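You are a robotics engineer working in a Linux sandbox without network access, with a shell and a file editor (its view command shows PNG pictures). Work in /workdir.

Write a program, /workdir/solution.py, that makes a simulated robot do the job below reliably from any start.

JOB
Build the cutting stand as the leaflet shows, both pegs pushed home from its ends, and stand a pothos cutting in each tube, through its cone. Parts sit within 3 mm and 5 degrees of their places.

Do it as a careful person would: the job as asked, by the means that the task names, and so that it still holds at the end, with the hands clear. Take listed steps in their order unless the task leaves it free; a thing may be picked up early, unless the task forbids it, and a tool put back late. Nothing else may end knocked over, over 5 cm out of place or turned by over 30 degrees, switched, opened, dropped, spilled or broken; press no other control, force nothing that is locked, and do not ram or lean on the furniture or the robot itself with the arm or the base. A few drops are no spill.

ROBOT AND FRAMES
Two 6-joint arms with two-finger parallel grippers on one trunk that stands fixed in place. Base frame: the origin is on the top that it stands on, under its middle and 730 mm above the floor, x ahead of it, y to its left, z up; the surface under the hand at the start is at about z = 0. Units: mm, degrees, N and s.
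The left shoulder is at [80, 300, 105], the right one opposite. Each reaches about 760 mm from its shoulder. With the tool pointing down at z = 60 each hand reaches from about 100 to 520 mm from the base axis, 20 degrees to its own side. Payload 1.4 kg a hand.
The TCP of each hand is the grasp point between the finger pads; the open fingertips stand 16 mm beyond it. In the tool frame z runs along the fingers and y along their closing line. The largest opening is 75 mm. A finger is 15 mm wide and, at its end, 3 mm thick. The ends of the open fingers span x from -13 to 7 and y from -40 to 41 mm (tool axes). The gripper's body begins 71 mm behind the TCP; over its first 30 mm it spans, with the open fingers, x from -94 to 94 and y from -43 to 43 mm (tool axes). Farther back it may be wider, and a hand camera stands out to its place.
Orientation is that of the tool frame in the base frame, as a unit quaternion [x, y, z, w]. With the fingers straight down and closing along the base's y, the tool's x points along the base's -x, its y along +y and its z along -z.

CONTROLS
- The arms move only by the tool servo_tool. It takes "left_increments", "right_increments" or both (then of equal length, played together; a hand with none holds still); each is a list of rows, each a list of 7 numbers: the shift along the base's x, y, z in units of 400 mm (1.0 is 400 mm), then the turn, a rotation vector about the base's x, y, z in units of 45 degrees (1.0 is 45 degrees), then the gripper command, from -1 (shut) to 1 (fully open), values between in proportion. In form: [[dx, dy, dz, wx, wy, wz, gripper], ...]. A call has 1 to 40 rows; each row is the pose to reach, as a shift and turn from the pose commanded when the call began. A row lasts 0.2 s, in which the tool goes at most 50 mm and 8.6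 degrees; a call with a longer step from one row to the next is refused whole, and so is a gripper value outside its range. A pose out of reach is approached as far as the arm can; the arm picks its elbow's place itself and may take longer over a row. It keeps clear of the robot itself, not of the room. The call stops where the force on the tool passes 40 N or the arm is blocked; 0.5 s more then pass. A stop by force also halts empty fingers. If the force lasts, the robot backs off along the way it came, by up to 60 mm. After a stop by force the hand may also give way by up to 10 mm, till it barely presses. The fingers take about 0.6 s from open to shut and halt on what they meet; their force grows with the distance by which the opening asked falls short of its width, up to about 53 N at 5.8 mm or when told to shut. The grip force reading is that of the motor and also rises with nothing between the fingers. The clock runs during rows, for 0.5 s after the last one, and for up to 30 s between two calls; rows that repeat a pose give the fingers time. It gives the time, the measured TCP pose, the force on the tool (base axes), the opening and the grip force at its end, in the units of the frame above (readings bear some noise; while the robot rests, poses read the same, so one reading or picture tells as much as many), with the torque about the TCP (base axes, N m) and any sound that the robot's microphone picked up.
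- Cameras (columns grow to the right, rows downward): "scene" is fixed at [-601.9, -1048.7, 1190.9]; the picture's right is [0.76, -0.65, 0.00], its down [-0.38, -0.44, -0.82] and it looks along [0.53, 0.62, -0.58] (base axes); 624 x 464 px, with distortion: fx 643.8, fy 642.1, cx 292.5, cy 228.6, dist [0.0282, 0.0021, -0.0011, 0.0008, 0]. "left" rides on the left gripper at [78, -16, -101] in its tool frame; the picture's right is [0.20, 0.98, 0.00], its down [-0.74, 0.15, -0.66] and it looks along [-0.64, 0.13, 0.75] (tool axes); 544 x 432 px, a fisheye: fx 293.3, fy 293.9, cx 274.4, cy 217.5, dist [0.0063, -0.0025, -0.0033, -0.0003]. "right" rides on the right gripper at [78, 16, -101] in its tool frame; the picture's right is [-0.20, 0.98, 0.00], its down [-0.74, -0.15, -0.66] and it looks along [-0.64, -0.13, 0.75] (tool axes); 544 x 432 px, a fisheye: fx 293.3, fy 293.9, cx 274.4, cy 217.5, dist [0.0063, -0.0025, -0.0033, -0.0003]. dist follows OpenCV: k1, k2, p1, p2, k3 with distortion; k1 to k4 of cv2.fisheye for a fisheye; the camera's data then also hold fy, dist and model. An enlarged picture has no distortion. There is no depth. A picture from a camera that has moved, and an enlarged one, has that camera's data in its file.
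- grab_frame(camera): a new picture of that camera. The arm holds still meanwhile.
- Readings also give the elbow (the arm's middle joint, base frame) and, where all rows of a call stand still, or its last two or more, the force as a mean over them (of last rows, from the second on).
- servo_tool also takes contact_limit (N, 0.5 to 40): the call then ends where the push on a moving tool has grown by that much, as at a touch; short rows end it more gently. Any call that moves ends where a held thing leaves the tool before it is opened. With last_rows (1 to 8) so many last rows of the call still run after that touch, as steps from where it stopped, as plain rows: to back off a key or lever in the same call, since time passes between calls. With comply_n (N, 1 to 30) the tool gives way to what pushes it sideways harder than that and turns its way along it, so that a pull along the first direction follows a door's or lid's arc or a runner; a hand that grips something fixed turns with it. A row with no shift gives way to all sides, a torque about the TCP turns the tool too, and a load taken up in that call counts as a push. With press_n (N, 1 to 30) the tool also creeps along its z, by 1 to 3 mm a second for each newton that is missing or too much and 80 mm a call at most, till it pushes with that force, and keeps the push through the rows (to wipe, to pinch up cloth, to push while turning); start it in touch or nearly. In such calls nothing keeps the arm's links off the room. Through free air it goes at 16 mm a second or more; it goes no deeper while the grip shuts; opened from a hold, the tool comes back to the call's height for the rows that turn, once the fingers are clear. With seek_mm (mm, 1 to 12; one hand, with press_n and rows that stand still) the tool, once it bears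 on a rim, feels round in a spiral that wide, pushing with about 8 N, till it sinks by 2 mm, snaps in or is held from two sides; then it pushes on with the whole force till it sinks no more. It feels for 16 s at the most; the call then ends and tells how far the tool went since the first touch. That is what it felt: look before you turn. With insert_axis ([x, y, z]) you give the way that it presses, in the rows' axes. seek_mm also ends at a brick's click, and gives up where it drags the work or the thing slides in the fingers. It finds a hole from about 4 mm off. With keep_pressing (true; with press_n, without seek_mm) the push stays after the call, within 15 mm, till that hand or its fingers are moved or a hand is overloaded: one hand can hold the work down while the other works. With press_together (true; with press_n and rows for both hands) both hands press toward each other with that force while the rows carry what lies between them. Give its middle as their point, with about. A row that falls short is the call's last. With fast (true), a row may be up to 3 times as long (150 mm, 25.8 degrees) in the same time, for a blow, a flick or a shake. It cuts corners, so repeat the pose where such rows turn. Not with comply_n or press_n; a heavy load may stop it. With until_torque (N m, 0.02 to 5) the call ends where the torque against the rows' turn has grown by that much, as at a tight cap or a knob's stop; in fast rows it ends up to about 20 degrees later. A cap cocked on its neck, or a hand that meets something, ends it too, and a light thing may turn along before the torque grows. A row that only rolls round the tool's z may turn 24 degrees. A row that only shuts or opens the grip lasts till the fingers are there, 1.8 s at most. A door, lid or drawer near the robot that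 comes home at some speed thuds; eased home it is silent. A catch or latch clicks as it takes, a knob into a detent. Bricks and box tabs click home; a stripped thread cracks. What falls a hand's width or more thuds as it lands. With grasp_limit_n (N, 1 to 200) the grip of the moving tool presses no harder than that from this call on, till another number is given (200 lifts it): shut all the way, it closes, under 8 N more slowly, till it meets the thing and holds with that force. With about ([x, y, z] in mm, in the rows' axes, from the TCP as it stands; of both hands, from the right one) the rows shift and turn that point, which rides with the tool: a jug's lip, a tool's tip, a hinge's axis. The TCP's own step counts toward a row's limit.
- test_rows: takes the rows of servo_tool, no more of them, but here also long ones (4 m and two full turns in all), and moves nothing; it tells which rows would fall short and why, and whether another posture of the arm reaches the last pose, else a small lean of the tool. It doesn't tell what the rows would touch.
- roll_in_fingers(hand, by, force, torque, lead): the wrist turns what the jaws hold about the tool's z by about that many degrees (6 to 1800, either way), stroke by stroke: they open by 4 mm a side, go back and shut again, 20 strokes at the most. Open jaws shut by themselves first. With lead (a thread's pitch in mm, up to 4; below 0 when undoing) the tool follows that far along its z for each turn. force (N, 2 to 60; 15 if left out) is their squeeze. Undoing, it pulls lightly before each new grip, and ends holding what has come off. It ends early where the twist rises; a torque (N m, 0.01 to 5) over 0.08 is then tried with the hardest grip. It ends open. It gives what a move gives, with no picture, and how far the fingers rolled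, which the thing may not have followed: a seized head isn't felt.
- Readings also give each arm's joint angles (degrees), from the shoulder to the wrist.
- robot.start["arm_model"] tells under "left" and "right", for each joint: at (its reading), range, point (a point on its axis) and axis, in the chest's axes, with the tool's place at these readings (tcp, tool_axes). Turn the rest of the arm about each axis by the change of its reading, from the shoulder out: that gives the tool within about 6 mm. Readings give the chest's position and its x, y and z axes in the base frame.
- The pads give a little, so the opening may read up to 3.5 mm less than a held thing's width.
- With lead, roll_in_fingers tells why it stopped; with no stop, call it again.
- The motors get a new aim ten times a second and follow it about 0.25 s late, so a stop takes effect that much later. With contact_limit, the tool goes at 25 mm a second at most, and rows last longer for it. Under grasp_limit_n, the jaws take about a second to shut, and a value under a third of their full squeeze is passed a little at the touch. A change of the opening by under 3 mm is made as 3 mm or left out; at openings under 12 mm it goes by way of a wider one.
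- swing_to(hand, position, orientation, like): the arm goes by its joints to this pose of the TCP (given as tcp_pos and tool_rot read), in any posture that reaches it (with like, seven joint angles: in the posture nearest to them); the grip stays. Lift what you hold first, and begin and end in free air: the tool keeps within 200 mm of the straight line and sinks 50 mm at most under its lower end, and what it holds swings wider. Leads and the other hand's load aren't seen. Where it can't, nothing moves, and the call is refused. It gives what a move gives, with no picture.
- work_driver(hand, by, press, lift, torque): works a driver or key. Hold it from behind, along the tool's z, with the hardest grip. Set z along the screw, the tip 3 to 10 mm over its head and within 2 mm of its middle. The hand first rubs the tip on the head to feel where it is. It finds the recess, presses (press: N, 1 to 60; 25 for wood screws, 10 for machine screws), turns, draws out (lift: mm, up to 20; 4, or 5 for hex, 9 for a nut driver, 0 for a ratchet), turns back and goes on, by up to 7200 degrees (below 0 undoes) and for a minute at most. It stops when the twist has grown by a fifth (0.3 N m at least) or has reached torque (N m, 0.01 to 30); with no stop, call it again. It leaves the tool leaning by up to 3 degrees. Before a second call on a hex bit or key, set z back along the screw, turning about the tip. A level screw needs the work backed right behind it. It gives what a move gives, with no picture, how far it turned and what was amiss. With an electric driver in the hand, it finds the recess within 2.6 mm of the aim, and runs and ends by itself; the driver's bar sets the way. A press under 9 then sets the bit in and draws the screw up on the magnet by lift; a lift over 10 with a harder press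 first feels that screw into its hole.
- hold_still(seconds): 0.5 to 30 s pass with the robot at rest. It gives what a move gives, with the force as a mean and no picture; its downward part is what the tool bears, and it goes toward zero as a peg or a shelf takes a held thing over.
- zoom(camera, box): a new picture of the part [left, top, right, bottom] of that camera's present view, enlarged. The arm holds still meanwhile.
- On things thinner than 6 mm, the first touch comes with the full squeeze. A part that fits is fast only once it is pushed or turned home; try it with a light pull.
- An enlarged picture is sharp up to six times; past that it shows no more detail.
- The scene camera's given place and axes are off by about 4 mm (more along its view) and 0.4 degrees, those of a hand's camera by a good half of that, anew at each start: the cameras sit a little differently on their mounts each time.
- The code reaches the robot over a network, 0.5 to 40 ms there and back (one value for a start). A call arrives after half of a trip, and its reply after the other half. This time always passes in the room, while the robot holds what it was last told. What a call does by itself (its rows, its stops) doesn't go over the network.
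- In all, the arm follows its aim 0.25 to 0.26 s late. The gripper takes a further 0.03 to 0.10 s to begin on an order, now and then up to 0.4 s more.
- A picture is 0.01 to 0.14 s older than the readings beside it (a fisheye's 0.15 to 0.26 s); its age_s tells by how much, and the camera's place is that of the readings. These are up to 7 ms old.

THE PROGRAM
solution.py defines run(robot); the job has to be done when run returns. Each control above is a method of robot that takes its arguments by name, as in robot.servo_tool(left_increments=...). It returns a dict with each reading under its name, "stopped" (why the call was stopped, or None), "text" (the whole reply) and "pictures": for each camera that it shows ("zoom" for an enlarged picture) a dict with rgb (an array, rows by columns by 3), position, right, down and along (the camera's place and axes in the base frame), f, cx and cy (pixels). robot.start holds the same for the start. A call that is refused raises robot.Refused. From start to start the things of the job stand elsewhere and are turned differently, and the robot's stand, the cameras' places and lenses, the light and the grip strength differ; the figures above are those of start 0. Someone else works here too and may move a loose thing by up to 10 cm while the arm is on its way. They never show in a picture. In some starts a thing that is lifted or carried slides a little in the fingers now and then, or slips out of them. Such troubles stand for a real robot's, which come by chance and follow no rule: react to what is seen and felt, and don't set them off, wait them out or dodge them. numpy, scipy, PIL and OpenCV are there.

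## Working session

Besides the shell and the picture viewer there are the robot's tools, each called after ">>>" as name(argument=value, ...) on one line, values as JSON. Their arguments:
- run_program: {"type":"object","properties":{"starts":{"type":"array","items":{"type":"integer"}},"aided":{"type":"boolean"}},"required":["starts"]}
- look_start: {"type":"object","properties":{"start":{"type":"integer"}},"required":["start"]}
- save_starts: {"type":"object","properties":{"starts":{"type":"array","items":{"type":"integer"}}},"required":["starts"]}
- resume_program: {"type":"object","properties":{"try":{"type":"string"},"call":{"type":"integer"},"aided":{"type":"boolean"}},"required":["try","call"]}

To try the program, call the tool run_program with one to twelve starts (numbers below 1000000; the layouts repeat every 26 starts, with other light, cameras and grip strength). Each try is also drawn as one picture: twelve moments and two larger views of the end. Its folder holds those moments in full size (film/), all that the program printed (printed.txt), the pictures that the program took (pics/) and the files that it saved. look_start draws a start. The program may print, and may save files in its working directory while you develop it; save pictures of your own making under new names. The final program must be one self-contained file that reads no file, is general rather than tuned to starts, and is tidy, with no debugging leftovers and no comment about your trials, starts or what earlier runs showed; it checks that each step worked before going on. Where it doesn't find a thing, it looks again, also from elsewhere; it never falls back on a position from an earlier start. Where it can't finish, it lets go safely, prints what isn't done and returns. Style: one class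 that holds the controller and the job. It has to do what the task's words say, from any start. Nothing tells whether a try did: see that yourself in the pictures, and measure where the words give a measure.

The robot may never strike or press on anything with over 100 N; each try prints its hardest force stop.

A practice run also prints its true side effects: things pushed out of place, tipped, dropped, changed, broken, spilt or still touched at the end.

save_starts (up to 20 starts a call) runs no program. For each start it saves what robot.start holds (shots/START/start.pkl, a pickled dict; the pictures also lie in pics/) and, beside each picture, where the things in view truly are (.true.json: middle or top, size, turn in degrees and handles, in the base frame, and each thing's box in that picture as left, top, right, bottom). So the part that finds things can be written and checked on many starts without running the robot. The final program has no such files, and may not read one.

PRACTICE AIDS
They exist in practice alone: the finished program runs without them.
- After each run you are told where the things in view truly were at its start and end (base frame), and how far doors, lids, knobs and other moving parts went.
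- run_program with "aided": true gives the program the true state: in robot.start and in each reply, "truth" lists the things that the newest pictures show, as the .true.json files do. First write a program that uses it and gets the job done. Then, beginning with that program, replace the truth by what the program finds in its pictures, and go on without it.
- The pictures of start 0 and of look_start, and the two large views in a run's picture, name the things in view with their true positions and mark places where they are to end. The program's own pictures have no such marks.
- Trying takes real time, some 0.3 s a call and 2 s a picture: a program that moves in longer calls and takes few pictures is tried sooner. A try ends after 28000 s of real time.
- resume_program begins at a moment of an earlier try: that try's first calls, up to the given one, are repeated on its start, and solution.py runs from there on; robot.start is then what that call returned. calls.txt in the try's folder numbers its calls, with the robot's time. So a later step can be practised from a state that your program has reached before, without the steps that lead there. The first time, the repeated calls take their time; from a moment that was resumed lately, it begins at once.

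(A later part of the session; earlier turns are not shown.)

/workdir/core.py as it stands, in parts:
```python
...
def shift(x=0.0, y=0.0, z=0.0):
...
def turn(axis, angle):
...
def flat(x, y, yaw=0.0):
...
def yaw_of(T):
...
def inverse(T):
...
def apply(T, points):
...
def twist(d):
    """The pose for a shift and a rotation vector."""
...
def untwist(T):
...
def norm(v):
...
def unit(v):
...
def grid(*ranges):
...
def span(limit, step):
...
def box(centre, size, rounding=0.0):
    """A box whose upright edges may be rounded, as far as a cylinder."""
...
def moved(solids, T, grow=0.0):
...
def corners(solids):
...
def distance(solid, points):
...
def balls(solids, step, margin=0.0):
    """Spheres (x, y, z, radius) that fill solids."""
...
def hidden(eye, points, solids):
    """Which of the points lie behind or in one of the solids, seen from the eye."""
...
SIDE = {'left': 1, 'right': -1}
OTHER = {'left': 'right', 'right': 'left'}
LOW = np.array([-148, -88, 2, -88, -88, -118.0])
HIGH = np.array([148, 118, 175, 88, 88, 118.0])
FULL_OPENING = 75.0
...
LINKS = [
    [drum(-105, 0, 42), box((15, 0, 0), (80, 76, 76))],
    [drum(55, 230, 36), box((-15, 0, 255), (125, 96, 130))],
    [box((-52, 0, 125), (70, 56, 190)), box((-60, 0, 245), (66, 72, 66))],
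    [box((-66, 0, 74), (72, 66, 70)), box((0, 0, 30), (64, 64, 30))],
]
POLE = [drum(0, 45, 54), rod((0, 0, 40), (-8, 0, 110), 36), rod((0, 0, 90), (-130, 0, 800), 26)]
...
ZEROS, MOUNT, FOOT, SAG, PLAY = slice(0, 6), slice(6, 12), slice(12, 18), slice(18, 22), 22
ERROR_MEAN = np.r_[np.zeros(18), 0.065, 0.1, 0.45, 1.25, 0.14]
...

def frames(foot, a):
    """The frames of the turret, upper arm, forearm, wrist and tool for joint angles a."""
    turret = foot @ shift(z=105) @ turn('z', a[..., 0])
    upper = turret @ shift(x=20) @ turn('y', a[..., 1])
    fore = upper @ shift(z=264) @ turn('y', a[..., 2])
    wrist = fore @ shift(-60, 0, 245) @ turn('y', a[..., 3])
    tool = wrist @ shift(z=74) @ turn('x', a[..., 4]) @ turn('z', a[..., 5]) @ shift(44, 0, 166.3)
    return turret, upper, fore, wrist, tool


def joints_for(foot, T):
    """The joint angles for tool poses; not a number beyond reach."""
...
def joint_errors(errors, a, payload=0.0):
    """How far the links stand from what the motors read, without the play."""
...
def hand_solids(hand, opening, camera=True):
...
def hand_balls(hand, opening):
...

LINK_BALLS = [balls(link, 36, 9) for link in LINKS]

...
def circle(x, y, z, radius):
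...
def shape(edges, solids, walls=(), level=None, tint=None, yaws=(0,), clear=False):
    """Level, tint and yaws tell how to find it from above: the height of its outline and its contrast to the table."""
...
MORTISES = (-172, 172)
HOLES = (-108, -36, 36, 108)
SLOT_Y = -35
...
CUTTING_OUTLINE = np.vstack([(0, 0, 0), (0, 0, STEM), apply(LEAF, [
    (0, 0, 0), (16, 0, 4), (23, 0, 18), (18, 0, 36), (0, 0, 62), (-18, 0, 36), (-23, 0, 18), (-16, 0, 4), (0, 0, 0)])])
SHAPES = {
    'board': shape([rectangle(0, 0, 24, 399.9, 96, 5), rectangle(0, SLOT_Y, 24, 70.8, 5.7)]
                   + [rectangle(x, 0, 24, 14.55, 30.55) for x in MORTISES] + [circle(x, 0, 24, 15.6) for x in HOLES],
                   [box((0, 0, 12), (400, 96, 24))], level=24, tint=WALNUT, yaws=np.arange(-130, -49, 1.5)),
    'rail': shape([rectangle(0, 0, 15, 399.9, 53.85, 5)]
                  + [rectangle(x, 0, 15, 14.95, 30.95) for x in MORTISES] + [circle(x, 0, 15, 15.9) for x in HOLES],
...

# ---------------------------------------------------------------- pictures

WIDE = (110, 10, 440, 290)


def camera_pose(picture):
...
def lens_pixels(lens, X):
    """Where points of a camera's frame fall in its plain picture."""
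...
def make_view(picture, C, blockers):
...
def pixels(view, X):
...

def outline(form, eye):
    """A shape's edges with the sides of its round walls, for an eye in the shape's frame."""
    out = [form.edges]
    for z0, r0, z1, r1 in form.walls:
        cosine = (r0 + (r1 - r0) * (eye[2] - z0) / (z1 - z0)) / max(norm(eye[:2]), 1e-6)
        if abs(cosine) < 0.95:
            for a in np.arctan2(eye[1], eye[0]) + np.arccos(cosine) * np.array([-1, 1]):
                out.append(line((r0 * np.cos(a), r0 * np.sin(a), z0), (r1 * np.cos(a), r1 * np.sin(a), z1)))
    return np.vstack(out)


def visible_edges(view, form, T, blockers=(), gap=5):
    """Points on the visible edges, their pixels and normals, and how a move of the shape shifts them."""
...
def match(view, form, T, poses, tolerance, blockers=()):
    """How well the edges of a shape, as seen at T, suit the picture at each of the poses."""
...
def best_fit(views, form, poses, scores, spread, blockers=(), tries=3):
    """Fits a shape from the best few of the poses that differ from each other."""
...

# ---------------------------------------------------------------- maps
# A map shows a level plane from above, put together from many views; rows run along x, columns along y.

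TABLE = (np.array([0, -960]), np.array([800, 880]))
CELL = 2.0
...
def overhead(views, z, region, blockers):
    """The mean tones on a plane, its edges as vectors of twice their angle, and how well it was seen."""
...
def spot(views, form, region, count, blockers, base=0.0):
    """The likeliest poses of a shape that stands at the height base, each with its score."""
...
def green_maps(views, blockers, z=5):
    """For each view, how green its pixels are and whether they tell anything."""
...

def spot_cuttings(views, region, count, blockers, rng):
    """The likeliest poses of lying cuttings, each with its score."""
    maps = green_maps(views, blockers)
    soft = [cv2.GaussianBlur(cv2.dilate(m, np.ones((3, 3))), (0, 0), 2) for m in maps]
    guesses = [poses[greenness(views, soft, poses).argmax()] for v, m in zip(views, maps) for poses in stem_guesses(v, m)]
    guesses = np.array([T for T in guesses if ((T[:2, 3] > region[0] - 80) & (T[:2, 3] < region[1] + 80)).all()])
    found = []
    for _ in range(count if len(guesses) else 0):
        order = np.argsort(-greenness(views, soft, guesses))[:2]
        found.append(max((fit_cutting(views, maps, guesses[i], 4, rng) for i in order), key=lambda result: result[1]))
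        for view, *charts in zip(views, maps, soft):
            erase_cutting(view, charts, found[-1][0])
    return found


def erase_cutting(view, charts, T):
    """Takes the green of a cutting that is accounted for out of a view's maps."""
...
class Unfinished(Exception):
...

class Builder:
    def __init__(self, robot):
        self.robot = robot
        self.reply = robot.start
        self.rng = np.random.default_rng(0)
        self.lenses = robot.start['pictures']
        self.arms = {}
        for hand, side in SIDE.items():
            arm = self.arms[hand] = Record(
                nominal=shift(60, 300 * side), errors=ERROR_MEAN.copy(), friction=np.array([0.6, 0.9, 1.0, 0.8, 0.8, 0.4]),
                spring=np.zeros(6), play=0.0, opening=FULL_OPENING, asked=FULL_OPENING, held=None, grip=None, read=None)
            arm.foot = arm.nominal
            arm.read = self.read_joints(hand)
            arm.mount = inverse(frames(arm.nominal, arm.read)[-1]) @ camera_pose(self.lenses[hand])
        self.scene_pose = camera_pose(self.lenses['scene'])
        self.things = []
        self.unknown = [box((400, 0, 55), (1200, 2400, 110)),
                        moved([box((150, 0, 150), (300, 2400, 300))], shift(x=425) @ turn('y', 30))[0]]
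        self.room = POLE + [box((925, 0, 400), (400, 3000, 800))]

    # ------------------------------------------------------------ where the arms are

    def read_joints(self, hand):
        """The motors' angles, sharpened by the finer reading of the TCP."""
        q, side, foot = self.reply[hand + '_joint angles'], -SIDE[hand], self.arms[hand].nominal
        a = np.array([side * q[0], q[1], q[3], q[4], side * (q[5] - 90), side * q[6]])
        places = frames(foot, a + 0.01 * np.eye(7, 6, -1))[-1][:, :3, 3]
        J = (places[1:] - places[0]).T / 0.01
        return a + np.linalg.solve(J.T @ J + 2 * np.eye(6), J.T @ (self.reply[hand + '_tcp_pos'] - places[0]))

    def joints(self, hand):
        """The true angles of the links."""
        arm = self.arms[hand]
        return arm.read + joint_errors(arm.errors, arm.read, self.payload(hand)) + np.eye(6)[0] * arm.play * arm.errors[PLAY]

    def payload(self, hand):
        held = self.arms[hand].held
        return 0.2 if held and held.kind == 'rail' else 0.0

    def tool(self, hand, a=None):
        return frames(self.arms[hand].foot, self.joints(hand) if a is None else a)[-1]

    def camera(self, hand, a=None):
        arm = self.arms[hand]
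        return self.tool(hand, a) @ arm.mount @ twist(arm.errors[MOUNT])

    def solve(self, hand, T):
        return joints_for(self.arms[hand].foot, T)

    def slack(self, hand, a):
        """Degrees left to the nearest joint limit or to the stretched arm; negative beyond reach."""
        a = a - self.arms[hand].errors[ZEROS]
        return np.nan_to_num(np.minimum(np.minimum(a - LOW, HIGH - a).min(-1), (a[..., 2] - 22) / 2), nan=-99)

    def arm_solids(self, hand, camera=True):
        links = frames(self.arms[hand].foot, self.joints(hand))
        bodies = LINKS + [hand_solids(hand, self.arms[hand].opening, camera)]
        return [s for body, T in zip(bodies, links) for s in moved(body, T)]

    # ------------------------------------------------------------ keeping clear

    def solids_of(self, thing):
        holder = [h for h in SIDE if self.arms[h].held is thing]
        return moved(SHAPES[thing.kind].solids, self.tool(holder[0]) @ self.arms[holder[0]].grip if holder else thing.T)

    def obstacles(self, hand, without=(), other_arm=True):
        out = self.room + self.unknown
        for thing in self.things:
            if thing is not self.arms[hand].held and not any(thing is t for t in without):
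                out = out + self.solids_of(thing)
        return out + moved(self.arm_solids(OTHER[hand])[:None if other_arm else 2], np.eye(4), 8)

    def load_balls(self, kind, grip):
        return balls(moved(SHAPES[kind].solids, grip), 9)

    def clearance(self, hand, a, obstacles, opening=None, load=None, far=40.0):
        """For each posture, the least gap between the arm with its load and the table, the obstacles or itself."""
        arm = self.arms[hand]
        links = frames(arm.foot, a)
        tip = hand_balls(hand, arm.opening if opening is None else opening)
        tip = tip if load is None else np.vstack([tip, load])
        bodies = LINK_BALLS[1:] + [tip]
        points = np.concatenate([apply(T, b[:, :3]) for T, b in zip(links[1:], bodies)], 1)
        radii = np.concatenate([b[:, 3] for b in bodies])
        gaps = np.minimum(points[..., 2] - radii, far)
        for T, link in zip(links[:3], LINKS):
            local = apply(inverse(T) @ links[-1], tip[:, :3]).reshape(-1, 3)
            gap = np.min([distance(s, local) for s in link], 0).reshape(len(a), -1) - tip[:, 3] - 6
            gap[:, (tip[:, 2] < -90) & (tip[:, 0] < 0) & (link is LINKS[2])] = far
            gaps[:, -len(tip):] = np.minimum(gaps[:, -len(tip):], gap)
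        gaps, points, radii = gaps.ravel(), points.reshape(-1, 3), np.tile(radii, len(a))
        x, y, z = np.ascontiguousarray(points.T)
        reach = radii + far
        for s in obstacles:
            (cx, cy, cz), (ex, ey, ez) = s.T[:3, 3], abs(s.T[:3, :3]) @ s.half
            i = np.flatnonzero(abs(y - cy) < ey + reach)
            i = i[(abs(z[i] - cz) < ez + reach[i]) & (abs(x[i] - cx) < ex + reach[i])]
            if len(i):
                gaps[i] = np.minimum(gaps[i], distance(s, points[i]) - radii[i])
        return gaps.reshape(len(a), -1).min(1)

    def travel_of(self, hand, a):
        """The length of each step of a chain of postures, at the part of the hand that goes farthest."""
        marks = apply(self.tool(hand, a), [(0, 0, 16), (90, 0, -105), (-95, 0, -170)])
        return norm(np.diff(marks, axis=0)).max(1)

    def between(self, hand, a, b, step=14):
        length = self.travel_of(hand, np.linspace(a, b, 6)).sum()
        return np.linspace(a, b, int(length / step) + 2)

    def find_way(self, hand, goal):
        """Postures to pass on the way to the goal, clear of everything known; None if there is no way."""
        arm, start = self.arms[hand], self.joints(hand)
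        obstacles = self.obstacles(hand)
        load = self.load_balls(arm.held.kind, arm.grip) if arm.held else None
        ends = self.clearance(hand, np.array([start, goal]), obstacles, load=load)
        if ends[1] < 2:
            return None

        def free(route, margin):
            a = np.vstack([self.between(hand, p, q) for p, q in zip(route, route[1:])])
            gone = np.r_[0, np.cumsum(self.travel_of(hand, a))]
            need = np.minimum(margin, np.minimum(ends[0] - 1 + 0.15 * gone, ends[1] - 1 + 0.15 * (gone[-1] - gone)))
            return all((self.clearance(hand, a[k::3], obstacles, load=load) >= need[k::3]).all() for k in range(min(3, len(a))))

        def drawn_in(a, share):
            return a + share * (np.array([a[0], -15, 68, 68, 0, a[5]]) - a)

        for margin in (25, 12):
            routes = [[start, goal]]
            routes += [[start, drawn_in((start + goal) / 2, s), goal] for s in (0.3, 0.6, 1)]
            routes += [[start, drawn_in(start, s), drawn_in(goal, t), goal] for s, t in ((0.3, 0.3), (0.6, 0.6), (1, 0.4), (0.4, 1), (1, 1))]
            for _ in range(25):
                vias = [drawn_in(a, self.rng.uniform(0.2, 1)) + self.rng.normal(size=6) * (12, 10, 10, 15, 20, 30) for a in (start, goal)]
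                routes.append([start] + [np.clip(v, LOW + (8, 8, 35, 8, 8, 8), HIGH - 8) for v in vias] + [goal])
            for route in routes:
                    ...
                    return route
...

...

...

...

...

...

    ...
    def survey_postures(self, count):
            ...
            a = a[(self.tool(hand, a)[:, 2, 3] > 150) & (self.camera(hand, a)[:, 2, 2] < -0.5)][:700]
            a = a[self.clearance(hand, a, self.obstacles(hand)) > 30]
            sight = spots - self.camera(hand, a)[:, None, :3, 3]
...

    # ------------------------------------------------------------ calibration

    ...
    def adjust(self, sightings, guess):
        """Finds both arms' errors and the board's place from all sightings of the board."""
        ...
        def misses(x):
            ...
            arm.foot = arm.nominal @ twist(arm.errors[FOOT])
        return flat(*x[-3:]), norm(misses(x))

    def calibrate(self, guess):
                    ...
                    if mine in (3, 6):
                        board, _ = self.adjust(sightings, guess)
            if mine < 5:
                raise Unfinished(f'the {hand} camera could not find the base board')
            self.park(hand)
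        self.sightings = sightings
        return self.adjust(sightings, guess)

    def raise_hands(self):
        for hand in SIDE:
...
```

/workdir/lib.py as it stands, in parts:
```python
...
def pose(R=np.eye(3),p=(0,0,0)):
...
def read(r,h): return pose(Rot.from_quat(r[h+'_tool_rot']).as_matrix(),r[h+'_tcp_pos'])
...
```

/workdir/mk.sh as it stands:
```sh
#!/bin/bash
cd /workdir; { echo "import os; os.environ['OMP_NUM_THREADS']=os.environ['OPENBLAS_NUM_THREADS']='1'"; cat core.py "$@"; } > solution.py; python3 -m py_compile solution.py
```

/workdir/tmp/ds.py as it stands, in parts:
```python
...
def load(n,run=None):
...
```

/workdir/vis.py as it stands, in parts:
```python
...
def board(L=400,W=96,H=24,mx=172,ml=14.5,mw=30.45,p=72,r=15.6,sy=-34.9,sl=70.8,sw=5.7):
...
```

```bash
cd /workdir
python3 - <<'E'
s=open('core.py').read()

# ---- parts table
s=s.replace("""# ---------------------------------------------------------------- pictures
""",'''# ---------------------------------------------------------------- the job


def part(anchors, yaws, leans, depths, width, opening, force, symmetry, lift, entry):
    """The ways to grip a part, as tool poses in its frame. An anchor (x, z, cost) is the point between the pads.

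    Lift is how far it is raised when taken, entry how far it goes into its seat.
    """
    rows = grid(np.arange(len(anchors)), yaws, leans, depths)
    x, z, cost = np.array(anchors, float)[rows[:, 0].astype(int)].T
    grips = shift(x, 0, z) @ turn('z', rows[:, 1]) @ turn('y', 180 - rows[:, 2]) @ shift(z=-rows[:, 3])
    return Record(grips=grips, cost=cost + rows[:, 3] / 8, width=width, opening=opening, force=force,
                  symmetry=turn('z', np.arange(0, 360, 360 / symmetry)), lift=lift, entry=entry)


PARTS = {
    'upright': part([(0, 66, 0), (0, 84, 0.4), (0, 100, 1)], (90,), np.arange(-80, 81, 10), (0,), 14, 36, 200, 2, 35, 17),
    'rail': part([(0, 8, 0), (-35, 8, 1), (35, 8, 1), (-70, 8, 3), (70, 8, 3)], (0,), np.arange(-60, 61, 6), (6, 9, 12),
                 54, 75, 200, 2, 25, 36),
    'peg': part([(-14, 9, 0)], (0, 180), np.arange(-70, 71, 7), (7, 9.5, 12), 16, 36, 200, 1, 25, 0),
    'plate': part([(0, 25, 0)], (90,), np.arange(30, 81, 5), (4, 7, 10), 70, 75, 200, 1, 28, 12),
    'tube': part([(0, 98, 0)], (0,), np.arange(-70, 81, 10), (1, 5), 30, 52, 25, 24, 20, 81),
    'cone': part([(0, 26, 0)], (0,), np.arange(-70, 81, 10), (0, 6), 44, 64, 25, 24, 20, 10),
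    'cutting': part([(0, 142, 0), (0, 128, 0.6), (0, 112, 2)], np.arange(0, 360, 15), np.r_[-120:-59:15, 45:136:15], (4, 8, 11),
                    5.4, 22, 200, 1, 30, 122),
}
ANY_YAW = turn('z', np.arange(0, 360, 15))

# The leaflet's steps, with the seats in the frame of the base board.
STEPS = [
    ('upright', [shift(x, 0, 7) for x in MORTISES]),
    ('rail', [shift(z=84)]),
    ('peg', [turn('z', yaw) @ shift(-174.5, 0, 99) for yaw in (0, 180)]),
    ('plate', [shift(0, SLOT_Y, 12)]),
    ('tube', [shift(x, 0, 18) for x in HOLES]),
    ('cone', [shift(x, 0, 114) for x in HOLES]),
    ('cutting', [shift(x, 0, 23) for x in HOLES]),
]

# What stands on the table besides the board: how many, and the least score and share of edges that tell one.
INVENTORY = {'leaflet': (1, 0.25, 0.5), 'block': (1, 0.45, 0.5), 'carton': (1, 0.2, 0.5), 'rack': (1, 0.25, 0.5), 'rail': (1, 0.35, 0.5),
             'cone': (4, 0.55, 0.5), 'peg': (2, 0.45, 0.5), 'tube': (4, 0.35, 0.5), 'cutting': (4, 0.7, 0)}
IN_RACK = [('upright', shift(-75, 0, 7)), ('upright', shift(-15, 0, 7)), ('plate', shift(60, 0, 12))]

# ---------------------------------------------------------------- pictures
''')

s=s.replace("""# ---------------------------------------------------------------- maps
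""",'''def locate(views, form, T, doubt, spread, blockers=()):
    """Finds a shape that may be shifted and turned on its level by about doubt mm."""
    reach, step = norm(corners(form.solids)[:, :2]).max(), max(doubt / 7, 0.5)
    turns = span(min(np.degrees(doubt / reach), 12), np.degrees(1.5 * step / reach)) if len(form.yaws) > 1 else (0,)
    poses = T @ flat(*grid(span(doubt, step), span(doubt, step), turns).T)
    scores = sum(match(v, form, T, poses, max(3, step * v.f / norm(v.C[:3, 3] - T[:3, 3])), blockers) for v in views)
    return best_fit(views, form, poses, scores, spread, blockers)


# ---------------------------------------------------------------- maps
''')
open('core.py','w').write(s)
E
cd tmp && cat > d4.py <<'E'
import time
from ds import *
for n in map(int,sys.argv[1:]):
    d=load(n,'009');V=[v for v in d['views'] if v.tag in SIDE];t0=time.time()
    bl=moved(SHAPES['board'].solids,d['board'],-1);print(n)
    for k,(c,s0,_) in INVENTORY.items():
        if k=='cutting': continue
        F=spot(V,SHAPES[k],TABLE,c+2,bl);tr=[t['T'] for t in d['truth'] if k in t['name']];out=[]
        for T,s in F:
            if s<0.6*s0: continue
            U=sorted(V,key=lambda v:-len(visible_edges(v,SHAPES[k],T,bl)[0]))[:6]
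            r=locate(U,SHAPES[k],T,12 if k in('leaflet','carton') else 5,(4,4,.5,.2,.2,3),bl)
            out.append(f"{s:.2f}/{r.share:.2f}/{r.count}"+(f"[{min(norm(r.T[:2,3]-t[:2,3]) for t in tr):.0f}]" if tr else f"({r.T[0,3]:.0f},{r.T[1,3]:.0f},{yaw_of(r.T):.0f})"))
        print(' ',k,*out)
        for T,s in F[:c]: bl=bl+moved(SHAPES[k].opaque,T,-1)
    print(time.time()-t0)
E
export OMP_NUM_THREADS=1 OPENBLAS_NUM_THREADS=1; python3 d4.py 0 5 9 > a.txt & python3 d4.py 3 13 16 > b.txt; wait; cat a.txt b.txt
```

```text
0
  leaflet 0.52/0.88/858(490,102,-91) 0.45/0.50/453(492,165,-91) 0.41/0.49/524(490,42,-91)
  block 0.74/0.84/468(442,441,-89) 0.33/0.62/359(441,496,-89) 0.31/0.65/332(443,399,-89)
  carton 0.49/0.63/377(665,-467,-102) 0.43/0.36/150(382,-969,-66) 0.40/0.16/66(355,-901,-72)
  rack 0.42/0.56/315(463,-239,-92) 0.33/0.33/159(272,-35,-85) 0.31/0.31/175(262,139,-85)
  rail 0.61/0.99/819[1] 0.36/0.74/685[72] 0.36/0.77/595[71]
  cone 1.06/0.80/269[1] 1.04/0.70/172[3] 0.97/0.69/150[1] 0.90/0.58/150[299]
  peg 0.83/0.78/126[2] 0.71/0.71/99[4]
  tube 0.63/0.61/167[2] 0.63/0.65/169[2] 0.60/0.83/232[74] 0.60/0.82/267[2] 0.50/0.25/65[1242] 0.38/0.18/44[1244]
32.97507095336914
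5
  leaflet 0.63/0.85/984(478,-40,-90) 0.50/0.52/565(478,11,-90) 0.44/0.52/642(479,-97,-90)
  block 0.69/0.62/336(494,311,-90) 0.32/0.48/285(257,0,-87) 0.30/0.46/251(261,-74,-87)
  carton 0.39/0.71/374(708,-621,-103) 0.22/0.34/180(657,-612,-102)
  rack 0.52/0.69/408(504,-388,-71) 0.30/0.32/156(275,-128,-82) 0.28/0.40/226(269,52,-86)
  rail 0.67/1.00/788[1] 0.36/0.77/661[71] 0.34/0.75/589[73]
  cone 1.13/0.77/234[1] 1.11/0.67/184[266] 1.00/0.69/164[0] 0.94/0.80/219[1]
  peg 0.67/0.66/103[1] 0.66/0.77/95[0]
  tube 0.76/0.30/78[933] 0.66/0.74/249[149] 0.59/0.69/170[1] 0.54/0.77/229[2] 0.47/0.23/66[641] 0.45/0.18/60[757]
33.02213668823242
9
  leaflet 0.56/0.84/1057(541,-69,-95) 0.42/0.46/571(545,-25,-95) 0.34/0.44/573(537,-114,-95)
  block 0.70/0.66/365(504,288,-90) 0.28/0.44/238(276,-11,-91) 0.28/0.27/141(279,-77,-85)
  carton 0.40/0.73/392(707,-629,-103) 0.20/0.30/172(647,-612,-110)
  rack 0.58/0.72/412(517,-436,-87) 0.36/0.27/151(289,-137,-87) 0.33/0.28/150(288,44,-91)
  rail 0.67/0.99/795[1] 0.37/0.68/547[74] 0.37/0.75/614[71]
  cone 1.14/0.75/209[3] 1.13/0.77/250[2] 1.12/0.69/167[1] 1.06/0.78/235[167]
  peg 0.82/0.80/119[2] 0.76/0.83/129[3]
  tube 0.64/0.60/157[3] 0.57/0.69/203[179] 0.54/0.68/186[3] 0.51/0.66/184[3] 0.49/0.25/69[907] 0.46/0.22/75[758]
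31.06023931503296
3
  leaflet 0.59/0.81/1043(506,-256,-88) 0.39/0.59/757(507,-302,-88) 0.36/0.60/718(505,-218,-88)
  block 0.77/0.68/402(504,96,-88) 0.31/0.49/294(502,144,-88) 0.27/0.55/301(505,56,-89)
  carton 0.43/0.71/431(728,-811,-101) 0.27/0.36/228(666,-791,-115)
  rack 0.53/0.65/337(507,-623,-87) 0.25/0.39/212(241,-308,-99) 0.24/0.34/191(214,-492,-99)
  rail 0.59/0.87/832[2] 0.34/0.63/598[71] 0.33/0.59/564[72]
  cone 1.11/0.63/202[2] 1.10/0.54/78[2] 1.08/0.66/196[92] 1.04/0.65/215[1]
  peg 0.77/0.50/55[1] 0.68/0.58/97[1] 0.28/0.46/51[788]
  tube 0.69/0.72/199[0] 0.64/0.74/237[0] 0.59/0.67/193[233] 0.55/0.55/143[1] 0.54/0.29/83[840] 0.38/0.14/40[380]
33.78948712348938
13
  leaflet 0.45/0.88/885(491,36,-88) 0.39/0.61/603(490,74,-89) 0.35/0.55/561(493,-13,-88)
  block 0.64/0.68/372(455,338,-90) 0.30/0.53/299(455,386,-90) 0.29/0.32/196(239,9,-94)
  carton 0.46/0.75/441(663,-576,-102) 0.19/0.39/245(609,-565,-101) 0.15/0.13/61(362,-954,-92)
  rack 0.47/0.81/430(453,-365,-88) 0.30/0.36/191(241,-118,-94) 0.28/0.39/236(254,61,-94)
  rail 0.64/0.99/897[0] 0.38/0.80/683[72] 0.36/0.75/746[72]
  cone 1.18/0.80/227[339] 1.07/0.70/129[1] 1.01/0.70/184[2] 1.00/0.73/190[1]
  peg 0.72/0.69/103[1] 0.69/0.80/109[1]
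  tube 0.64/0.66/181[87] 0.58/0.79/220[2] 0.56/0.65/182[2] 0.51/0.32/41[538] 0.49/0.79/241[4] 0.45/0.28/77[997]
32.82146763801575
16
  leaflet 0.53/0.93/1190(521,-309,-92) 0.34/0.62/784(522,-273,-92) 0.32/0.57/716(519,-359,-92)
  block 0.73/0.63/393(451,76,-74) 0.33/0.53/338(437,126,-74) 0.32/0.62/374(464,32,-74)
  carton 0.38/0.64/424(691,-840,-104) 0.18/0.34/227(642,-823,-122)
  rack 0.51/0.63/346(494,-653,-90) 0.25/0.38/212(184,-222,-82) 0.23/0.46/268(494,-692,-90)
  rail 0.59/0.81/796[1] 0.35/0.58/589[71] 0.31/0.53/516[72]
  cone 1.08/0.69/229[164] 1.07/0.75/245[1] 1.04/0.69/196[1] 1.00/0.68/207[1]
  peg 0.76/0.74/119[1] 0.62/0.72/58[2]
  tube 0.70/0.69/148[2] 0.66/0.66/191[1] 0.56/0.72/207[2] 0.50/0.28/79[927] 0.48/0.58/165[409] 0.42/0.21/71[578]
30.630772352218628
```

```bash
cd /workdir && python3 - <<'E'
s=open('core.py').read()
head,tail=s.split('#CLASS\n')
cal=tail[tail.index("    # ------------------------------------------------------------ calibration"):tail.index("    def raise_hands")]
head=head.replace("""def outline(form, eye):""",'''def shows(view, points, blockers):
    uv = pixels(view, apply(inverse(view.C), points))
    return (uv > 0).all(1) & (uv < view.size).all(1) & ~hidden(view.C[:3, 3], points, view.blockers + blockers)


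def outline(form, eye):''')
head=head.replace("""def frames(foot, a):""",'''# The joints stick within about this many degrees of their aim; a fading shake of the aim centres them on it.
FRICTION = np.array([0.5, 0.75, 0.85, 0.75, 0.6, 0.5])
SHAKE = FRICTION * (1, -1, 1, -1, 1, 1)


def frames(foot, a):''')
head=head.replace("LINK_BALLS = [","def parked(hand, outward=25):\n    return np.array([outward * SIDE[hand], -25, 78, 72, 0, 0.0])\n\n\nLINK_BALLS = [")
head=head.replace("WIDE = (110, 10, 440, 290)","WIDE = (110, 10, 440, 290)\nSTANDING = (4, 4, 0.5, 0.2, 0.2, 3)")
body='''#CLASS
class Builder:
    def __init__(self, robot):
        self.robot = robot
        self.reply = robot.start
        self.rng = np.random.default_rng(0)
        self.lenses = robot.start['pictures']
        self.arms = {}
        for hand, side in SIDE.items():
            arm = self.arms[hand] = Record(
                nominal=shift(60, 300 * side), errors=ERROR_MEAN.copy(), spring=np.zeros(6), trusted=False, play=0.0,
                opening=FULL_OPENING, asked=FULL_OPENING, held=None, grip=None, read=None)
            arm.foot = arm.nominal
            arm.read = self.read_joints(hand)
            arm.mount = inverse(frames(arm.nominal, arm.read)[-1]) @ camera_pose(self.lenses[hand])
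        self.scene_pose = camera_pose(self.lenses['scene'])
        self.things, self.serial, self.board = [], 0, None
        self.unknown = [box((400, 0, 55), (1200, 2400, 110)),
                        moved([box((150, 0, 150), (300, 2400, 300))], shift(x=425) @ turn('y', 30))[0]]
        self.room = POLE + [box((925, 0, 400), (400, 3000, 800))]

    # ------------------------------------------------------------ where the arms are

    def read_joints(self, hand):
        """The motors' angles, sharpened by the finer reading of the TCP."""
        q, side, foot = self.reply[hand + '_joint angles'], -SIDE[hand], self.arms[hand].nominal
        a = np.array([side * q[0], q[1], q[3], q[4], side * (q[5] - 90), side * q[6]])
        places = frames(foot, a + 0.01 * np.eye(7, 6, -1))[-1][:, :3, 3]
        J = (places[1:] - places[0]).T / 0.01
        return a + np.linalg.solve(J.T @ J + 2 * np.eye(6), J.T @ (self.reply[hand + '_tcp_pos'] - places[0]))

    def joints(self, hand):
        """The true angles of the links."""
        arm = self.arms[hand]
        return arm.read + joint_errors(arm.errors, arm.read, self.payload(hand)) + np.eye(6)[0] * arm.play * arm.errors[PLAY]

    def payload(self, hand):
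        held = self.arms[hand].held
        return WEIGHTS.get(held.kind, 0.0) if held else 0.0

    def tool(self, hand, a=None):
        return frames(self.arms[hand].foot, self.joints(hand) if a is None else a)[-1]

    def camera(self, hand, a=None):
        arm = self.arms[hand]
        return self.tool(hand, a) @ arm.mount @ twist(arm.errors[MOUNT])

    def solve(self, hand, T):
        return joints_for(self.arms[hand].foot, T)

    def slack(self, hand, a):
        """Degrees left to the nearest joint limit or to the stretched arm; negative beyond reach."""
        a = a - self.arms[hand].errors[ZEROS]
        return np.nan_to_num(np.minimum(np.minimum(a - LOW, HIGH - a).min(-1), (a[..., 2] - 22) / 2), nan=-99)

    def arm_solids(self, hand, camera=True, a=None):
        links = frames(self.arms[hand].foot, self.joints(hand) if a is None else a)
        bodies = LINKS + [hand_solids(hand, self.arms[hand].opening, camera)]
        return [s for body, T in zip(bodies, links) for s in moved(body, T)]

    # ------------------------------------------------------------ where the things are

    def add(self, kind, T, host=None):
        self.serial += 1
        self.things.append(Record(serial=self.serial, kind=kind, T=T, host=host, seat=None, examined=False))
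        return self.things[-1]

    def put(self, thing, T):
        """Notes a new pose for a thing and for all that sits in it."""
        for other in self.things:
            if other.host is thing:
                other.T = T @ inverse(thing.T) @ other.T
        thing.T = T

    def solids(self, things):
        return [s for t in things for s in moved(SHAPES[t.kind].solids, t.T)]

    def blockers(self, *without):
        return [s for t in self.things if t not in without for s in moved(SHAPES[t.kind].opaque, t.T, -0.6)]

    def obstacles(self, hand, without=(), other_posture=None):
        things = [t for t in self.things if t is not self.arms[hand].held and t not in without]
        return self.room + self.unknown + self.solids(things) + moved(self.arm_solids(OTHER[hand], a=other_posture), np.eye(4), 8)

    # ------------------------------------------------------------ keeping clear

    def clearance(self, hand, a, obstacles, opening=None, load=None, floor=0.0, far=40.0):
        """For each posture, the least gap between the arm with its load and the table, the obstacles or itself."""
        if len(a) > 300:
            return np.concatenate([self.clearance(hand, half, obstacles, opening, load, floor, far) for half in np.array_split(a, 2)])
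        if not len(a):
            return np.zeros(0)
        arm = self.arms[hand]
        links = frames(arm.foot, a)
        tip = hand_balls(hand, arm.opening if opening is None else opening)
        tip = tip if load is None else np.vstack([tip, load])
        bodies = LINK_BALLS[1:] + [tip]
        points = np.concatenate([apply(T, b[:, :3]) for T, b in zip(links[1:], bodies)], 1)
        radii = np.concatenate([b[:, 3] for b in bodies])
        gaps = np.minimum(points[..., 2] - radii - floor, far)
        for T, link in zip(links[:3], LINKS):
            local = apply(inverse(T) @ links[-1], tip[:, :3]).reshape(-1, 3)
            gap = np.min([distance(s, local) for s in link], 0).reshape(len(a), -1) - tip[:, 3] - 6
            gap[:, (tip[:, 2] < -90) & (tip[:, 0] < 0) & (link is LINKS[2])] = far
            gaps[:, -len(tip):] = np.minimum(gaps[:, -len(tip):], gap)
        gaps, points, radii = gaps.ravel(), points.reshape(-1, 3), np.tile(radii, len(a))
        x, y, z = np.ascontiguousarray(points.T)
        reach = radii + far
        for s in obstacles:
            (cx, cy, cz), (ex, ey, ez) = s.T[:3, 3], abs(s.T[:3, :3]) @ s.half
            i = np.flatnonzero(abs(y - cy) < ey + reach)
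            i = i[(abs(z[i] - cz) < ez + reach[i]) & (abs(x[i] - cx) < ex + reach[i])]
            if len(i):
                gaps[i] = np.minimum(gaps[i], distance(s, points[i]) - radii[i])
        return gaps.reshape(len(a), -1).min(1)

    def load(self, hand):
        arm = self.arms[hand]
        return balls(moved(SHAPES[arm.held.kind].solids, arm.grip), 9) if arm.held else None

    def travel_of(self, hand, a):
        """The length of each step of a chain of postures, at the part of the hand that goes farthest."""
        marks = apply(self.tool(hand, a), [(0, 0, 16), (90, 0, -105), (-95, 0, -170)])
        return norm(np.diff(marks, axis=0)).max(1)

    def between(self, hand, a, b, step=14):
        length = self.travel_of(hand, np.linspace(a, b, 6)).sum()
        return np.linspace(a, b, int(length / step) + 2)

    def rising(self, hand, a, height):
        """Postures that take the TCP straight up, the hand leaning outward only as far as the joints ask."""
        T, out, lean = self.tool(hand, a), [a], 0.0
        sideways = turn('z', a[0])
        for z in np.arange(10, height + 9.9, 10):
            leans = lean + np.arange(0, 9)
            poses = shift(*T[:3, 3]) @ shift(z=z) @ sideways @ turn('y', -leans) @ inverse(sideways) @ shift(*-T[:3, 3]) @ T
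            options = self.solve(hand, poses)
            fine = np.flatnonzero(self.slack(hand, options) >= min(5, self.slack(hand, a) - 0.5))
            if not len(fine):
                break
            lean = leans[fine[0]]
            out.append(options[fine[0]])
        return np.array(out)

    def find_way(self, hand, goal):
        """A chain of postures to the goal, clear of everything known, and its gaps; None if there is no way."""
        start, obstacles, load = self.joints(hand), self.obstacles(hand), self.load(hand)
        ends = self.clearance(hand, np.array([start, goal]), obstacles, load=load)
        if ends[1] < 1:
            return None
        ups = [self.rising(hand, a, 160) for a in (start, goal)]

        def drawn_in(a, share):
            return a + share * (np.array([a[0], -15, 68, 68, 0, a[5]]) - a)

        def routes():
            yield [start, goal]
            for i, j in ((0, 5), (5, 0), (5, 5), (10, 10), (16, 16)):
                yield [*ups[0][:i + 1:2], *ups[1][:j + 1:2][::-1]]
            for s, t in ((0.3, 0.3), (0.6, 0.6), (1, 0.4), (0.4, 1), (1, 1)):
                yield [start, drawn_in(start, s), drawn_in(goal, t), goal]
            for _ in range(40):
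                first, last = (up[:self.rng.integers(1, 18):2] for up in ups)
                vias = [drawn_in(a, self.rng.uniform(0.1, 1)) + self.rng.normal(size=6) * (12, 10, 10, 15, 20, 30) for a in (first[-1], last[-1])]
                yield [*first, *np.clip(vias, LOW + (8, 8, 35, 8, 8, 8), HIGH - 8), *last[::-1]]

        for margin, slope in ((30, 0.25), (14, 0.06)):
            for route in routes():
                a = np.vstack([start] + [self.between(hand, p, q)[1:] for p, q in zip(route, route[1:])])
                gone = np.r_[0, np.cumsum(self.travel_of(hand, a))]
                need = np.minimum(margin, np.minimum(ends[0] - 2 + slope * gone, ends[1] - 2 + slope * (gone[-1] - gone)))
                if (self.clearance(hand, a[1::4], obstacles, load=load) >= need[1::4]).all():
                    gaps = self.clearance(hand, a, obstacles, load=load)
                    if (gaps >= need).all():
                        return a[1:], gaps[1:]
        return None

    # ------------------------------------------------------------ moving

    def rows(self, hand, aims):
        """The rows for aims given as motor angles; arm.spring is how far the last aim leads the motors."""
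        arm = self.arms[hand]
        poses = frames(arm.nominal, np.vstack([arm.read + arm.spring, aims]))[-1]
        rows = np.c_[(poses[1:, :3, 3] - poses[0, :3, 3]) / 400, untwist(poses[1:] @ inverse(poses[0]))[:, 3:] / 45,
                     np.full(len(aims), 2 * arm.asked / FULL_OPENING - 1)]
        return {hand + '_increments': rows.tolist()}

    def command(self, hand, aims, **options):
        arm = self.arms[hand]
        aims = np.clip(aims, LOW - 1, HIGH + 1)
        self.take_reply(self.robot.servo_tool(**self.rows(hand, aims), **options))
        arm.spring = aims[-1] - arm.read
        if self.reply['stopped'] or 'press_n' in options:
            arm.spring, arm.trusted = np.zeros(6), False
        return not self.reply['stopped']

    def take_reply(self, reply):
        self.reply = reply
        for hand, arm in self.arms.items():
            before, arm.read = arm.read, self.read_joints(hand)
            arm.spring = arm.spring + before - arm.read
            arm.play = np.clip(arm.play - (arm.read[0] - before[0]) / arm.errors[PLAY], -1, 1)
            arm.opening = reply[hand + '_grip_width']
            if arm.held:
                arm.held.T = self.tool(hand) @ arm.grip

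    def motor_angles(self, hand, a):
        return a - joint_errors(self.arms[hand].errors, a, self.payload(hand))

    def follow(self, hand, postures, speed):
        """Goes through a chain of postures in free air, easing in and out, with the aims ahead by the friction."""
        arm = self.arms[hand]
        postures = np.vstack([self.joints(hand), postures])
        turns = norm(untwist(inverse(self.tool(hand, postures[:-1])) @ self.tool(hand, postures[1:]))[:, 3:])
        clock = np.r_[0, np.cumsum(np.maximum(self.travel_of(hand, postures) / speed, turns / 26) + 1e-6)]
        count = int(clock[-1] / 0.2) + 3
        pace = np.minimum(np.minimum(np.arange(1, count + 1), np.arange(count, 0, -1)), 3)
        times = np.r_[0, np.cumsum(pace)] / pace.sum() * clock[-1]
        a = self.motor_angles(hand, np.array([np.interp(times, clock, column) for column in postures.T]).T)
        lead, aims = np.clip(arm.spring, -FRICTION, FRICTION), []
        for last, now in zip(a, a[1:]):
            lead = np.clip(lead + 3 * (now - last), -0.8 * FRICTION, 0.8 * FRICTION)
            aims.append(now + lead)
        arrived = all(self.command(hand, np.array(aims[k:k + 40])) for k in range(0, count, 40))
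        if not arm.trusted:
            arm.spring = np.clip(arm.spring, -1.2 * FRICTION, 1.2 * FRICTION)
        return arrived

    def go(self, hand, goal):
        """Goes to a posture, slowly where the way is narrow."""
        way = self.find_way(hand, goal)
        return way is not None and self.follow(hand, way[0], np.clip(5 * way[1], 45, 190))

    def straight(self, hand, T, count=None):
        """Postures on the straight way of the tool to a pose."""
        here = self.tool(hand)
        step = untwist(inverse(here) @ T)
        count = count or int(max(norm(step[:3]) / 4, norm(step[3:]) / 2)) + 1
        a = self.solve(hand, here @ twist(np.linspace(0, 1, count + 1)[1:, None] * step))
        if np.isnan(a).any():
            raise RuntimeError(f'the {hand} arm cannot reach that far')
        return a

    def glide(self, hand, T, speed=35):
        return self.follow(hand, self.straight(hand, T), speed)

    def settle(self, hand, T, tolerance=0.7, point=(0, 0, 0), tries=4):
        """Shakes the joints free of their friction until a point of the tool is where the pose puts it."""
        arm = self.arms[hand]
        aim = self.motor_angles(hand, self.straight(hand, T, 1))
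        shake = np.r_[np.linspace(3, 0.8, 16) * (-1) ** np.arange(16), 0]
        for _ in range(tries):
            self.command(hand, aim + shake[:, None] * SHAKE)
            arm.spring, arm.trusted, arm.play = arm.spring * 0.5 * arm.trusted, True, 0.0
            if norm(apply(self.tool(hand), point) - apply(T, point)) < tolerance:
                return True
        return False

    def set_fingers(self, hand, opening, **options):
        arm = self.arms[hand]
        arm.asked = opening
        self.command(hand, np.tile(arm.read + arm.spring, (4, 1)), **options)

    def park(self, hand, outward=25):
        return abs(self.joints(hand) - parked(hand, outward)).max() < 4 or self.go(hand, parked(hand, outward))

    # ------------------------------------------------------------ looking

    def look(self, camera, points=None, pad=10, frame=None):
        """An enlarged picture that holds the points."""
        lens = self.lenses[camera]
        size = np.array(lens['rgb'].shape[1::-1])
        C = self.scene_pose if camera == 'scene' else self.camera(camera)
        if frame is None:
            uv = lens_pixels(lens, apply(inverse(C), points))
            low, high = np.clip(uv.min(0) - pad, 0, size - 60), np.clip(uv.max(0) + pad, 60, size)
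            grow = np.maximum(130 - (high - low), 0) / 2
            frame = np.r_[np.maximum(low - grow, 0), np.minimum(high + grow, size)]
        reply = self.robot.zoom(camera=camera, box=[int(v) for v in frame])
        blockers = [s for hand in SIDE for s in moved(self.arm_solids(hand, hand != camera), np.eye(4), 1 if hand == camera else 5)]
        return make_view(reply['pictures']['zoom'], C, blockers + POLE)

    def in_sight(self, hand, a, points, blockers=(), frame=(15, 15, 529, 417)):
        """For each posture, which of the points the hand's camera would see."""
        arm = self.arms[hand]
        tool, C = self.tool(hand, a), self.camera(hand, a)
        uv = lens_pixels(self.lenses[hand], apply(inverse(C), points))
        seen = (uv > frame[:2]).all(-1) & (uv < frame[2:]).all(-1)
        local = apply(inverse(tool), points).reshape(-1, 3)
        seen &= ~hidden(arm.mount[:3, 3], local, hand_solids(hand, arm.opening, False)).reshape(seen.shape)
        links = frames(arm.foot, a)
        for k in np.flatnonzero(seen.any(1)) if blockers else ():
            body = moved(LINKS[0], links[0][k]) + moved(LINKS[1][:1], links[1][k])
            seen[k, seen[k]] = ~hidden(C[k, :3, 3], points[seen[k]], body + blockers)
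        return seen

    def tour(self, hand, postures):
        """Goes to each of the postures in turn, the nearest first, and rests there."""
        if postures:
            self.park(OTHER[hand])
        while postures:
            here = self.joints(hand)
            if self.go(hand, postures.pop(int(np.argmin([abs(a - here).max() for a in postures])))):
                self.take_reply(self.robot.hold_still(seconds=0.5))
                yield

    def scan(self, spots, count, views):
        """So many more views that each of the spots has been seen from above, and several times."""
        def quality(C):
            sight = spots - C[..., None, :3, 3]
            return np.clip(-1.4 * unit(sight)[..., 2] - 0.2, 0, 1) * np.clip(450 / norm(sight), 0, 1)

        blockers, options, worth = POLE + self.blockers(), [], []
        for hand in SIDE:
            a = self.rng.uniform((-110, -45, 40, 20, -80, -140), (110, 50, 150, 130, 80, 140), (4000, 6)).clip(LOW + 5, HIGH - 5)
            a = a[(self.tool(hand, a)[:, 2, 3] > 150) & (self.camera(hand, a)[:, 2, 2] < -0.5)][:700]
            a = a[self.clearance(hand, a, self.obstacles(hand, other_posture=parked(OTHER[hand]))) > 30]
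            options += [(hand, posture) for posture in a]
            worth.append(self.in_sight(hand, a, spots, blockers, WIDE) * quality(self.camera(hand, a)))
        worth, chosen = np.vstack(worth), []
        seen = sum((shows(v, spots, blockers) * quality(v.C) for v in views), np.zeros(len(spots)))
        for _ in range(count):
            chosen.append((worth @ 0.15 ** seen).argmax())
            seen += worth[chosen[-1]]
            worth[chosen[-1]] = 0
        return [self.look(hand, frame=WIDE) for hand in SIDE
                for _ in self.tour(hand, [options[i][1] for i in chosen if options[i][0] == hand])]

    def close_views(self, hand, points, count, blockers, steep=50, near=170):
        """Close views of the points from different sides."""
        arm, middle, n = self.arms[hand], points.mean(0), 12000
        uniform = self.rng.uniform
        eye = shift(*middle) @ turn('z', uniform(0, 360, n)) @ turn('y', uniform(0, 90, n)) @ shift(z=uniform(near, near + 260, n))
        C = eye @ turn('x', 180) @ turn('z', uniform(0, 360, n)) @ turn('x', uniform(-32, -5, n)) @ turn('y', uniform(-28, 28, n))
        a = self.solve(hand, C @ inverse(arm.mount @ twist(arm.errors[MOUNT])))
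        sight = C[:, :3, 3] - middle
        cost = norm(sight) / 100 + abs(np.degrees(np.arcsin(unit(sight)[:, 2])) - steep) / 15 + abs(a - self.joints(hand)).max(1) / 100
        i = np.flatnonzero((self.slack(hand, a) > 4) & (self.tool(hand, a)[:, 2, 3] > 70))
        i = i[np.argsort(cost[i])[:700]]
        i = i[self.clearance(hand, a[i], self.obstacles(hand, other_posture=parked(OTHER[hand]))) > 30][:300]
        cost, chosen = cost[i] + 6 * (1 - self.in_sight(hand, a[i], points, blockers + POLE).mean(1)), []
        for _ in range(min(count, len(i))):
            chosen.append(i[cost.argmin()])
            cost = cost + 1.5 / (0.05 + norm(unit(sight[i]) - unit(sight[chosen[-1]]))) ** 1.5
        return [self.look(hand, points) for _ in self.tour(hand, list(a[chosen]))]

'''
cal=cal.replace("raise Unfinished(","raise RuntimeError(").replace("            self.park(hand)\n        self.sightings = sightings\n        return self.adjust(sightings, guess)\n","        return self.adjust(sightings, guess)\n").replace("board, _ = self.adjust","board = self.adjust").replace("return flat(*x[-3:]), norm(misses(x))","return flat(*x[-3:])").replace("self.clearance(hand, a, self.obstacles(hand)) > 30","self.clearance(hand, a, self.obstacles(hand, other_posture=parked(OTHER[hand]))) > 30")
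rest='''    # ------------------------------------------------------------ finding things

    def first_sight_of_board(self):
        """The board as the scene camera shows it; the arms turn aside in case they hide it."""
        views = []
        for outward in (25, 75, -10):
            for hand in SIDE:
                self.park(hand, outward)
            views += [self.look('scene', grid((200, 580), (y - 230, y + 230), (0, 30)), 0) for y in (-300, 0, 300)]
            T, score = spot(views, SHAPES['board'], TABLE, 1, [])[0]
            if score > 0.55:
                break
        return T

    def missing(self, kind):
        return INVENTORY[kind][0] - sum(t.kind == kind for t in self.things)

    def recognise(self, kind, views, region):
        """Adds the things of a kind that the views show and that are not known yet."""
        (number, least_score, least_share), form = INVENTORY[kind], SHAPES[kind]
        if kind == 'cutting':
            known = [t for t in self.things if t.kind == kind]
            for T, score in spot_cuttings(views, region, self.missing(kind), self.blockers(*known), [t.T for t in known], self.rng):
                if score > least_score:
                    self.add(kind, T)
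            return
        for T, score in spot(views, form, region, number + 3, self.blockers()):
            middle = apply(T, form.solids[0].T[None, :3, 3])
            if self.missing(kind) and score > least_score and all(distance(s, middle) > 5 for s in self.solids(self.things)):
                blockers = self.blockers()
                best = sorted(views, key=lambda v: -len(visible_edges(v, form, T, blockers)[0]))[:6]
                found = locate(best, form, T, 12 if kind in ('leaflet', 'carton') else 5, STANDING, blockers)
                if found.share > least_share:
                    thing = self.add(kind, found.T)
                    for content, offset in IN_RACK if kind == 'rack' else ():
                        self.add(content, found.T @ offset, thing)

    def search(self, kinds, region, rounds):
        """Looks over a part of the table, from ever new sides, until no thing of these kinds is missing."""
        spots = grid(np.arange(max(region[0][0], 60), min(region[1][0], 730), 45),
                     np.arange(max(region[0][1], -820), min(region[1][1], 830), 45), (0, 100))
        views = []
        for count in rounds:
            views += self.scan(spots, count, views)
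            for kind in kinds:
                if self.missing(kind):
                    self.recognise(kind, views, region)
            if not self.missing('leaflet') and not self.missing('carton'):
                self.unknown = self.unknown[:1]
            if not any(self.missing(kind) for kind in kinds):
                return True
        return False

    def survey(self):
        for hand in SIDE:
            self.follow(hand, self.rising(hand, self.joints(hand), 130)[1:], 100)
        self.board = self.add('board', self.calibrate(self.first_sight_of_board()))
        self.search(INVENTORY, TABLE, (30, 10, 10))
        self.unknown = self.unknown[1:]
'''
head=head.replace("def spot_cuttings(views, region, count, blockers, rng):","def spot_cuttings(views, region, count, blockers, known, rng):").replace("""    maps = green_maps(views, blockers)
    soft =""","""    maps = green_maps(views, blockers)
    for T in known:
        for view, chart in zip(views, maps):
            erase_cutting(view, [chart], T)
    soft =""")
head=head.replace("ANY_YAW =","WEIGHTS = {'rail': 0.18, 'upright': 0.04, 'plate': 0.09, 'tube': 0.05}\nANY_YAW =")
open('core.py','w').write(head+body+cal+rest)
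E
cat > dev.py <<'E'

import pickle, time, glob, re, traceback
np.set_printoptions(precision=1, suppress=True, linewidth=200)
LOG = open('log.txt', 'w', buffering=1); T0 = time.time()
START = int(re.search(r'start(\d+)', os.getcwd()).group(1)) if 'start' in os.getcwd() else -1
def log(*a): print(f'[{R.n} {time.time()-T0:.0f}s]', *a, file=LOG)
class Spy:
    def __init__(s, r): s.r, s.n, s.start, s.Refused, s.t = r, 0, r.start, r.Refused, r.start['time_s']
    def __getattr__(s, k):
        def f(**kw):
            rep = getattr(s.r, k)(**kw); s.n += 1; s.t = rep.get('time_s', s.t)
            if rep.get('stopped') or 'press_n' in kw or 'sound' in rep: log('REPLY', k, {a: v for a, v in kw.items() if 'incr' not in a}, rep.get('stopped'), [l for l in rep['text'].split('\n') if not re.match(r'(left|right|chest|time_s)', l)])
            return rep
        return f
def checkpoint(b, tag):
    b.take_reply(b.robot.hold_still(seconds=0.5))
    pickle.dump((R.n, {k: v for k, v in b.__dict__.items() if k != 'robot'}), open(f'/workdir/state/{START}_{R.t:.1f}.pkl', 'wb'))
    log('CHECKPOINT', tag, 'call', R.n, f'{START}_{R.t:.1f}')
def fmt(T): return f'({T[0,3]:.1f},{T[1,3]:.1f},{T[2,3]:.1f} yaw {yaw_of(T):.1f} tilt {np.degrees(np.arccos(min(1,T[2,2]))):.1f})'
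PIC = [0]
def save(view, items, tag):
    im = np.ascontiguousarray((view.image // 64).astype(np.uint8))
    for form, T, bl in items:
        if form is SHAPES['cutting']: cv2.polylines(im, [pixels(view, apply(inverse(view.C) @ T, CUTTING_OUTLINE)).astype(np.int32)], False, (255, 0, 0), 1); continue
        for p in visible_edges(view, form, T, bl, 7)[1]: cv2.circle(im, (int(p[0]*16+.5), int(p[1]*16+.5)), 12, (255, 0, 0), -1, cv2.LINE_AA, 4)
    u = view.C[2, :2]; im = np.ascontiguousarray(np.rot90(im, int(np.round(np.arctan2(u[0], -u[1]) / np.pi * 2)) % 4))
    PIC[0] += 1; cv2.putText(im, f'{PIC[0]} c{R.n} {tag}', (4, 20), 0, .7, (255, 255, 0), 2)
    cv2.imwrite(f'v{PIC[0]:03d}_{tag.split()[0]}.jpg', im[..., ::-1])
_locate = locate
def locate(views, form, T, doubt, spread, blockers=(), *a, **k):
    r = _locate(views, form, T, doubt, spread, blockers, *a, **k)
    name = next((k for k, v in SHAPES.items() if v is form), 'stand')
    if len(views) < 6: save(views[0], [(form, r.T, blockers)], f'{name} {r.share:.2f}')
    log('locate', name, len(views), f'pic {PIC[0]} share {r.share:.2f} n {r.count}', 'moved', untwist(inverse(T) @ r.T), fmt(r.T))
    return r
def chart(b, views):
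    c = overhead(views, 8, TABLE, [])
    im = np.clip(np.exp(c[..., :1] + c[..., 1:2] * np.array([.5, 0, -.5]) + c[..., 2:3] * np.array([-.3, .7, -.3])) * 1.6, 0, 255).astype(np.uint8)
    for t in b.things:
        for s in moved(SHAPES[t.kind].solids, t.T):
            cv2.polylines(im, [cv2.convexHull(((corners([s])[:, :2] - TABLE[0]) / CELL)[:, ::-1].astype(np.int32))], True, (255, 0, 0), 1)
    cv2.imwrite('map.png', im[::-1, ::-1, ::-1])
def begin(robot):
    global R
    R = Spy(robot); b = Builder(R)
    if robot.start['time_s'] > 1:
        f = min(glob.glob(f'/workdir/state/{START}_*.pkl'), key=lambda f: abs(float(f[:-4].split('_')[-1]) - R.t))
        R.n, d = pickle.load(open(f, 'rb')); b.__dict__.update(d); log('resumed', f, R.t)
    return b
def do_survey(b):
    if b.board: return
    V = []; sc = b.scan
    def scan(*a): v = sc(*a); V.extend(v); log('scan', len(v), [k for k in INVENTORY if b.missing(k)]); return v
    b.scan = scan; b.survey(); del b.scan
    chart(b, V)
    for t in b.things: log(t.serial, t.kind, fmt(t.T))
    log('missing', [k for k in INVENTORY if b.missing(k)], 'cpu', time.process_time())
    checkpoint(b, 'survey')
E
cat > dev_s.py <<'E'
def run(robot):
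    b = begin(robot)
    try: do_survey(b)
    except Exception: log(traceback.format_exc()); print('crash')
E
mkdir -p state; ./mk.sh dev.py dev_s.py; python3 -m pyflakes core.py 2>/dev/null | head
```

```text
(no output)
```

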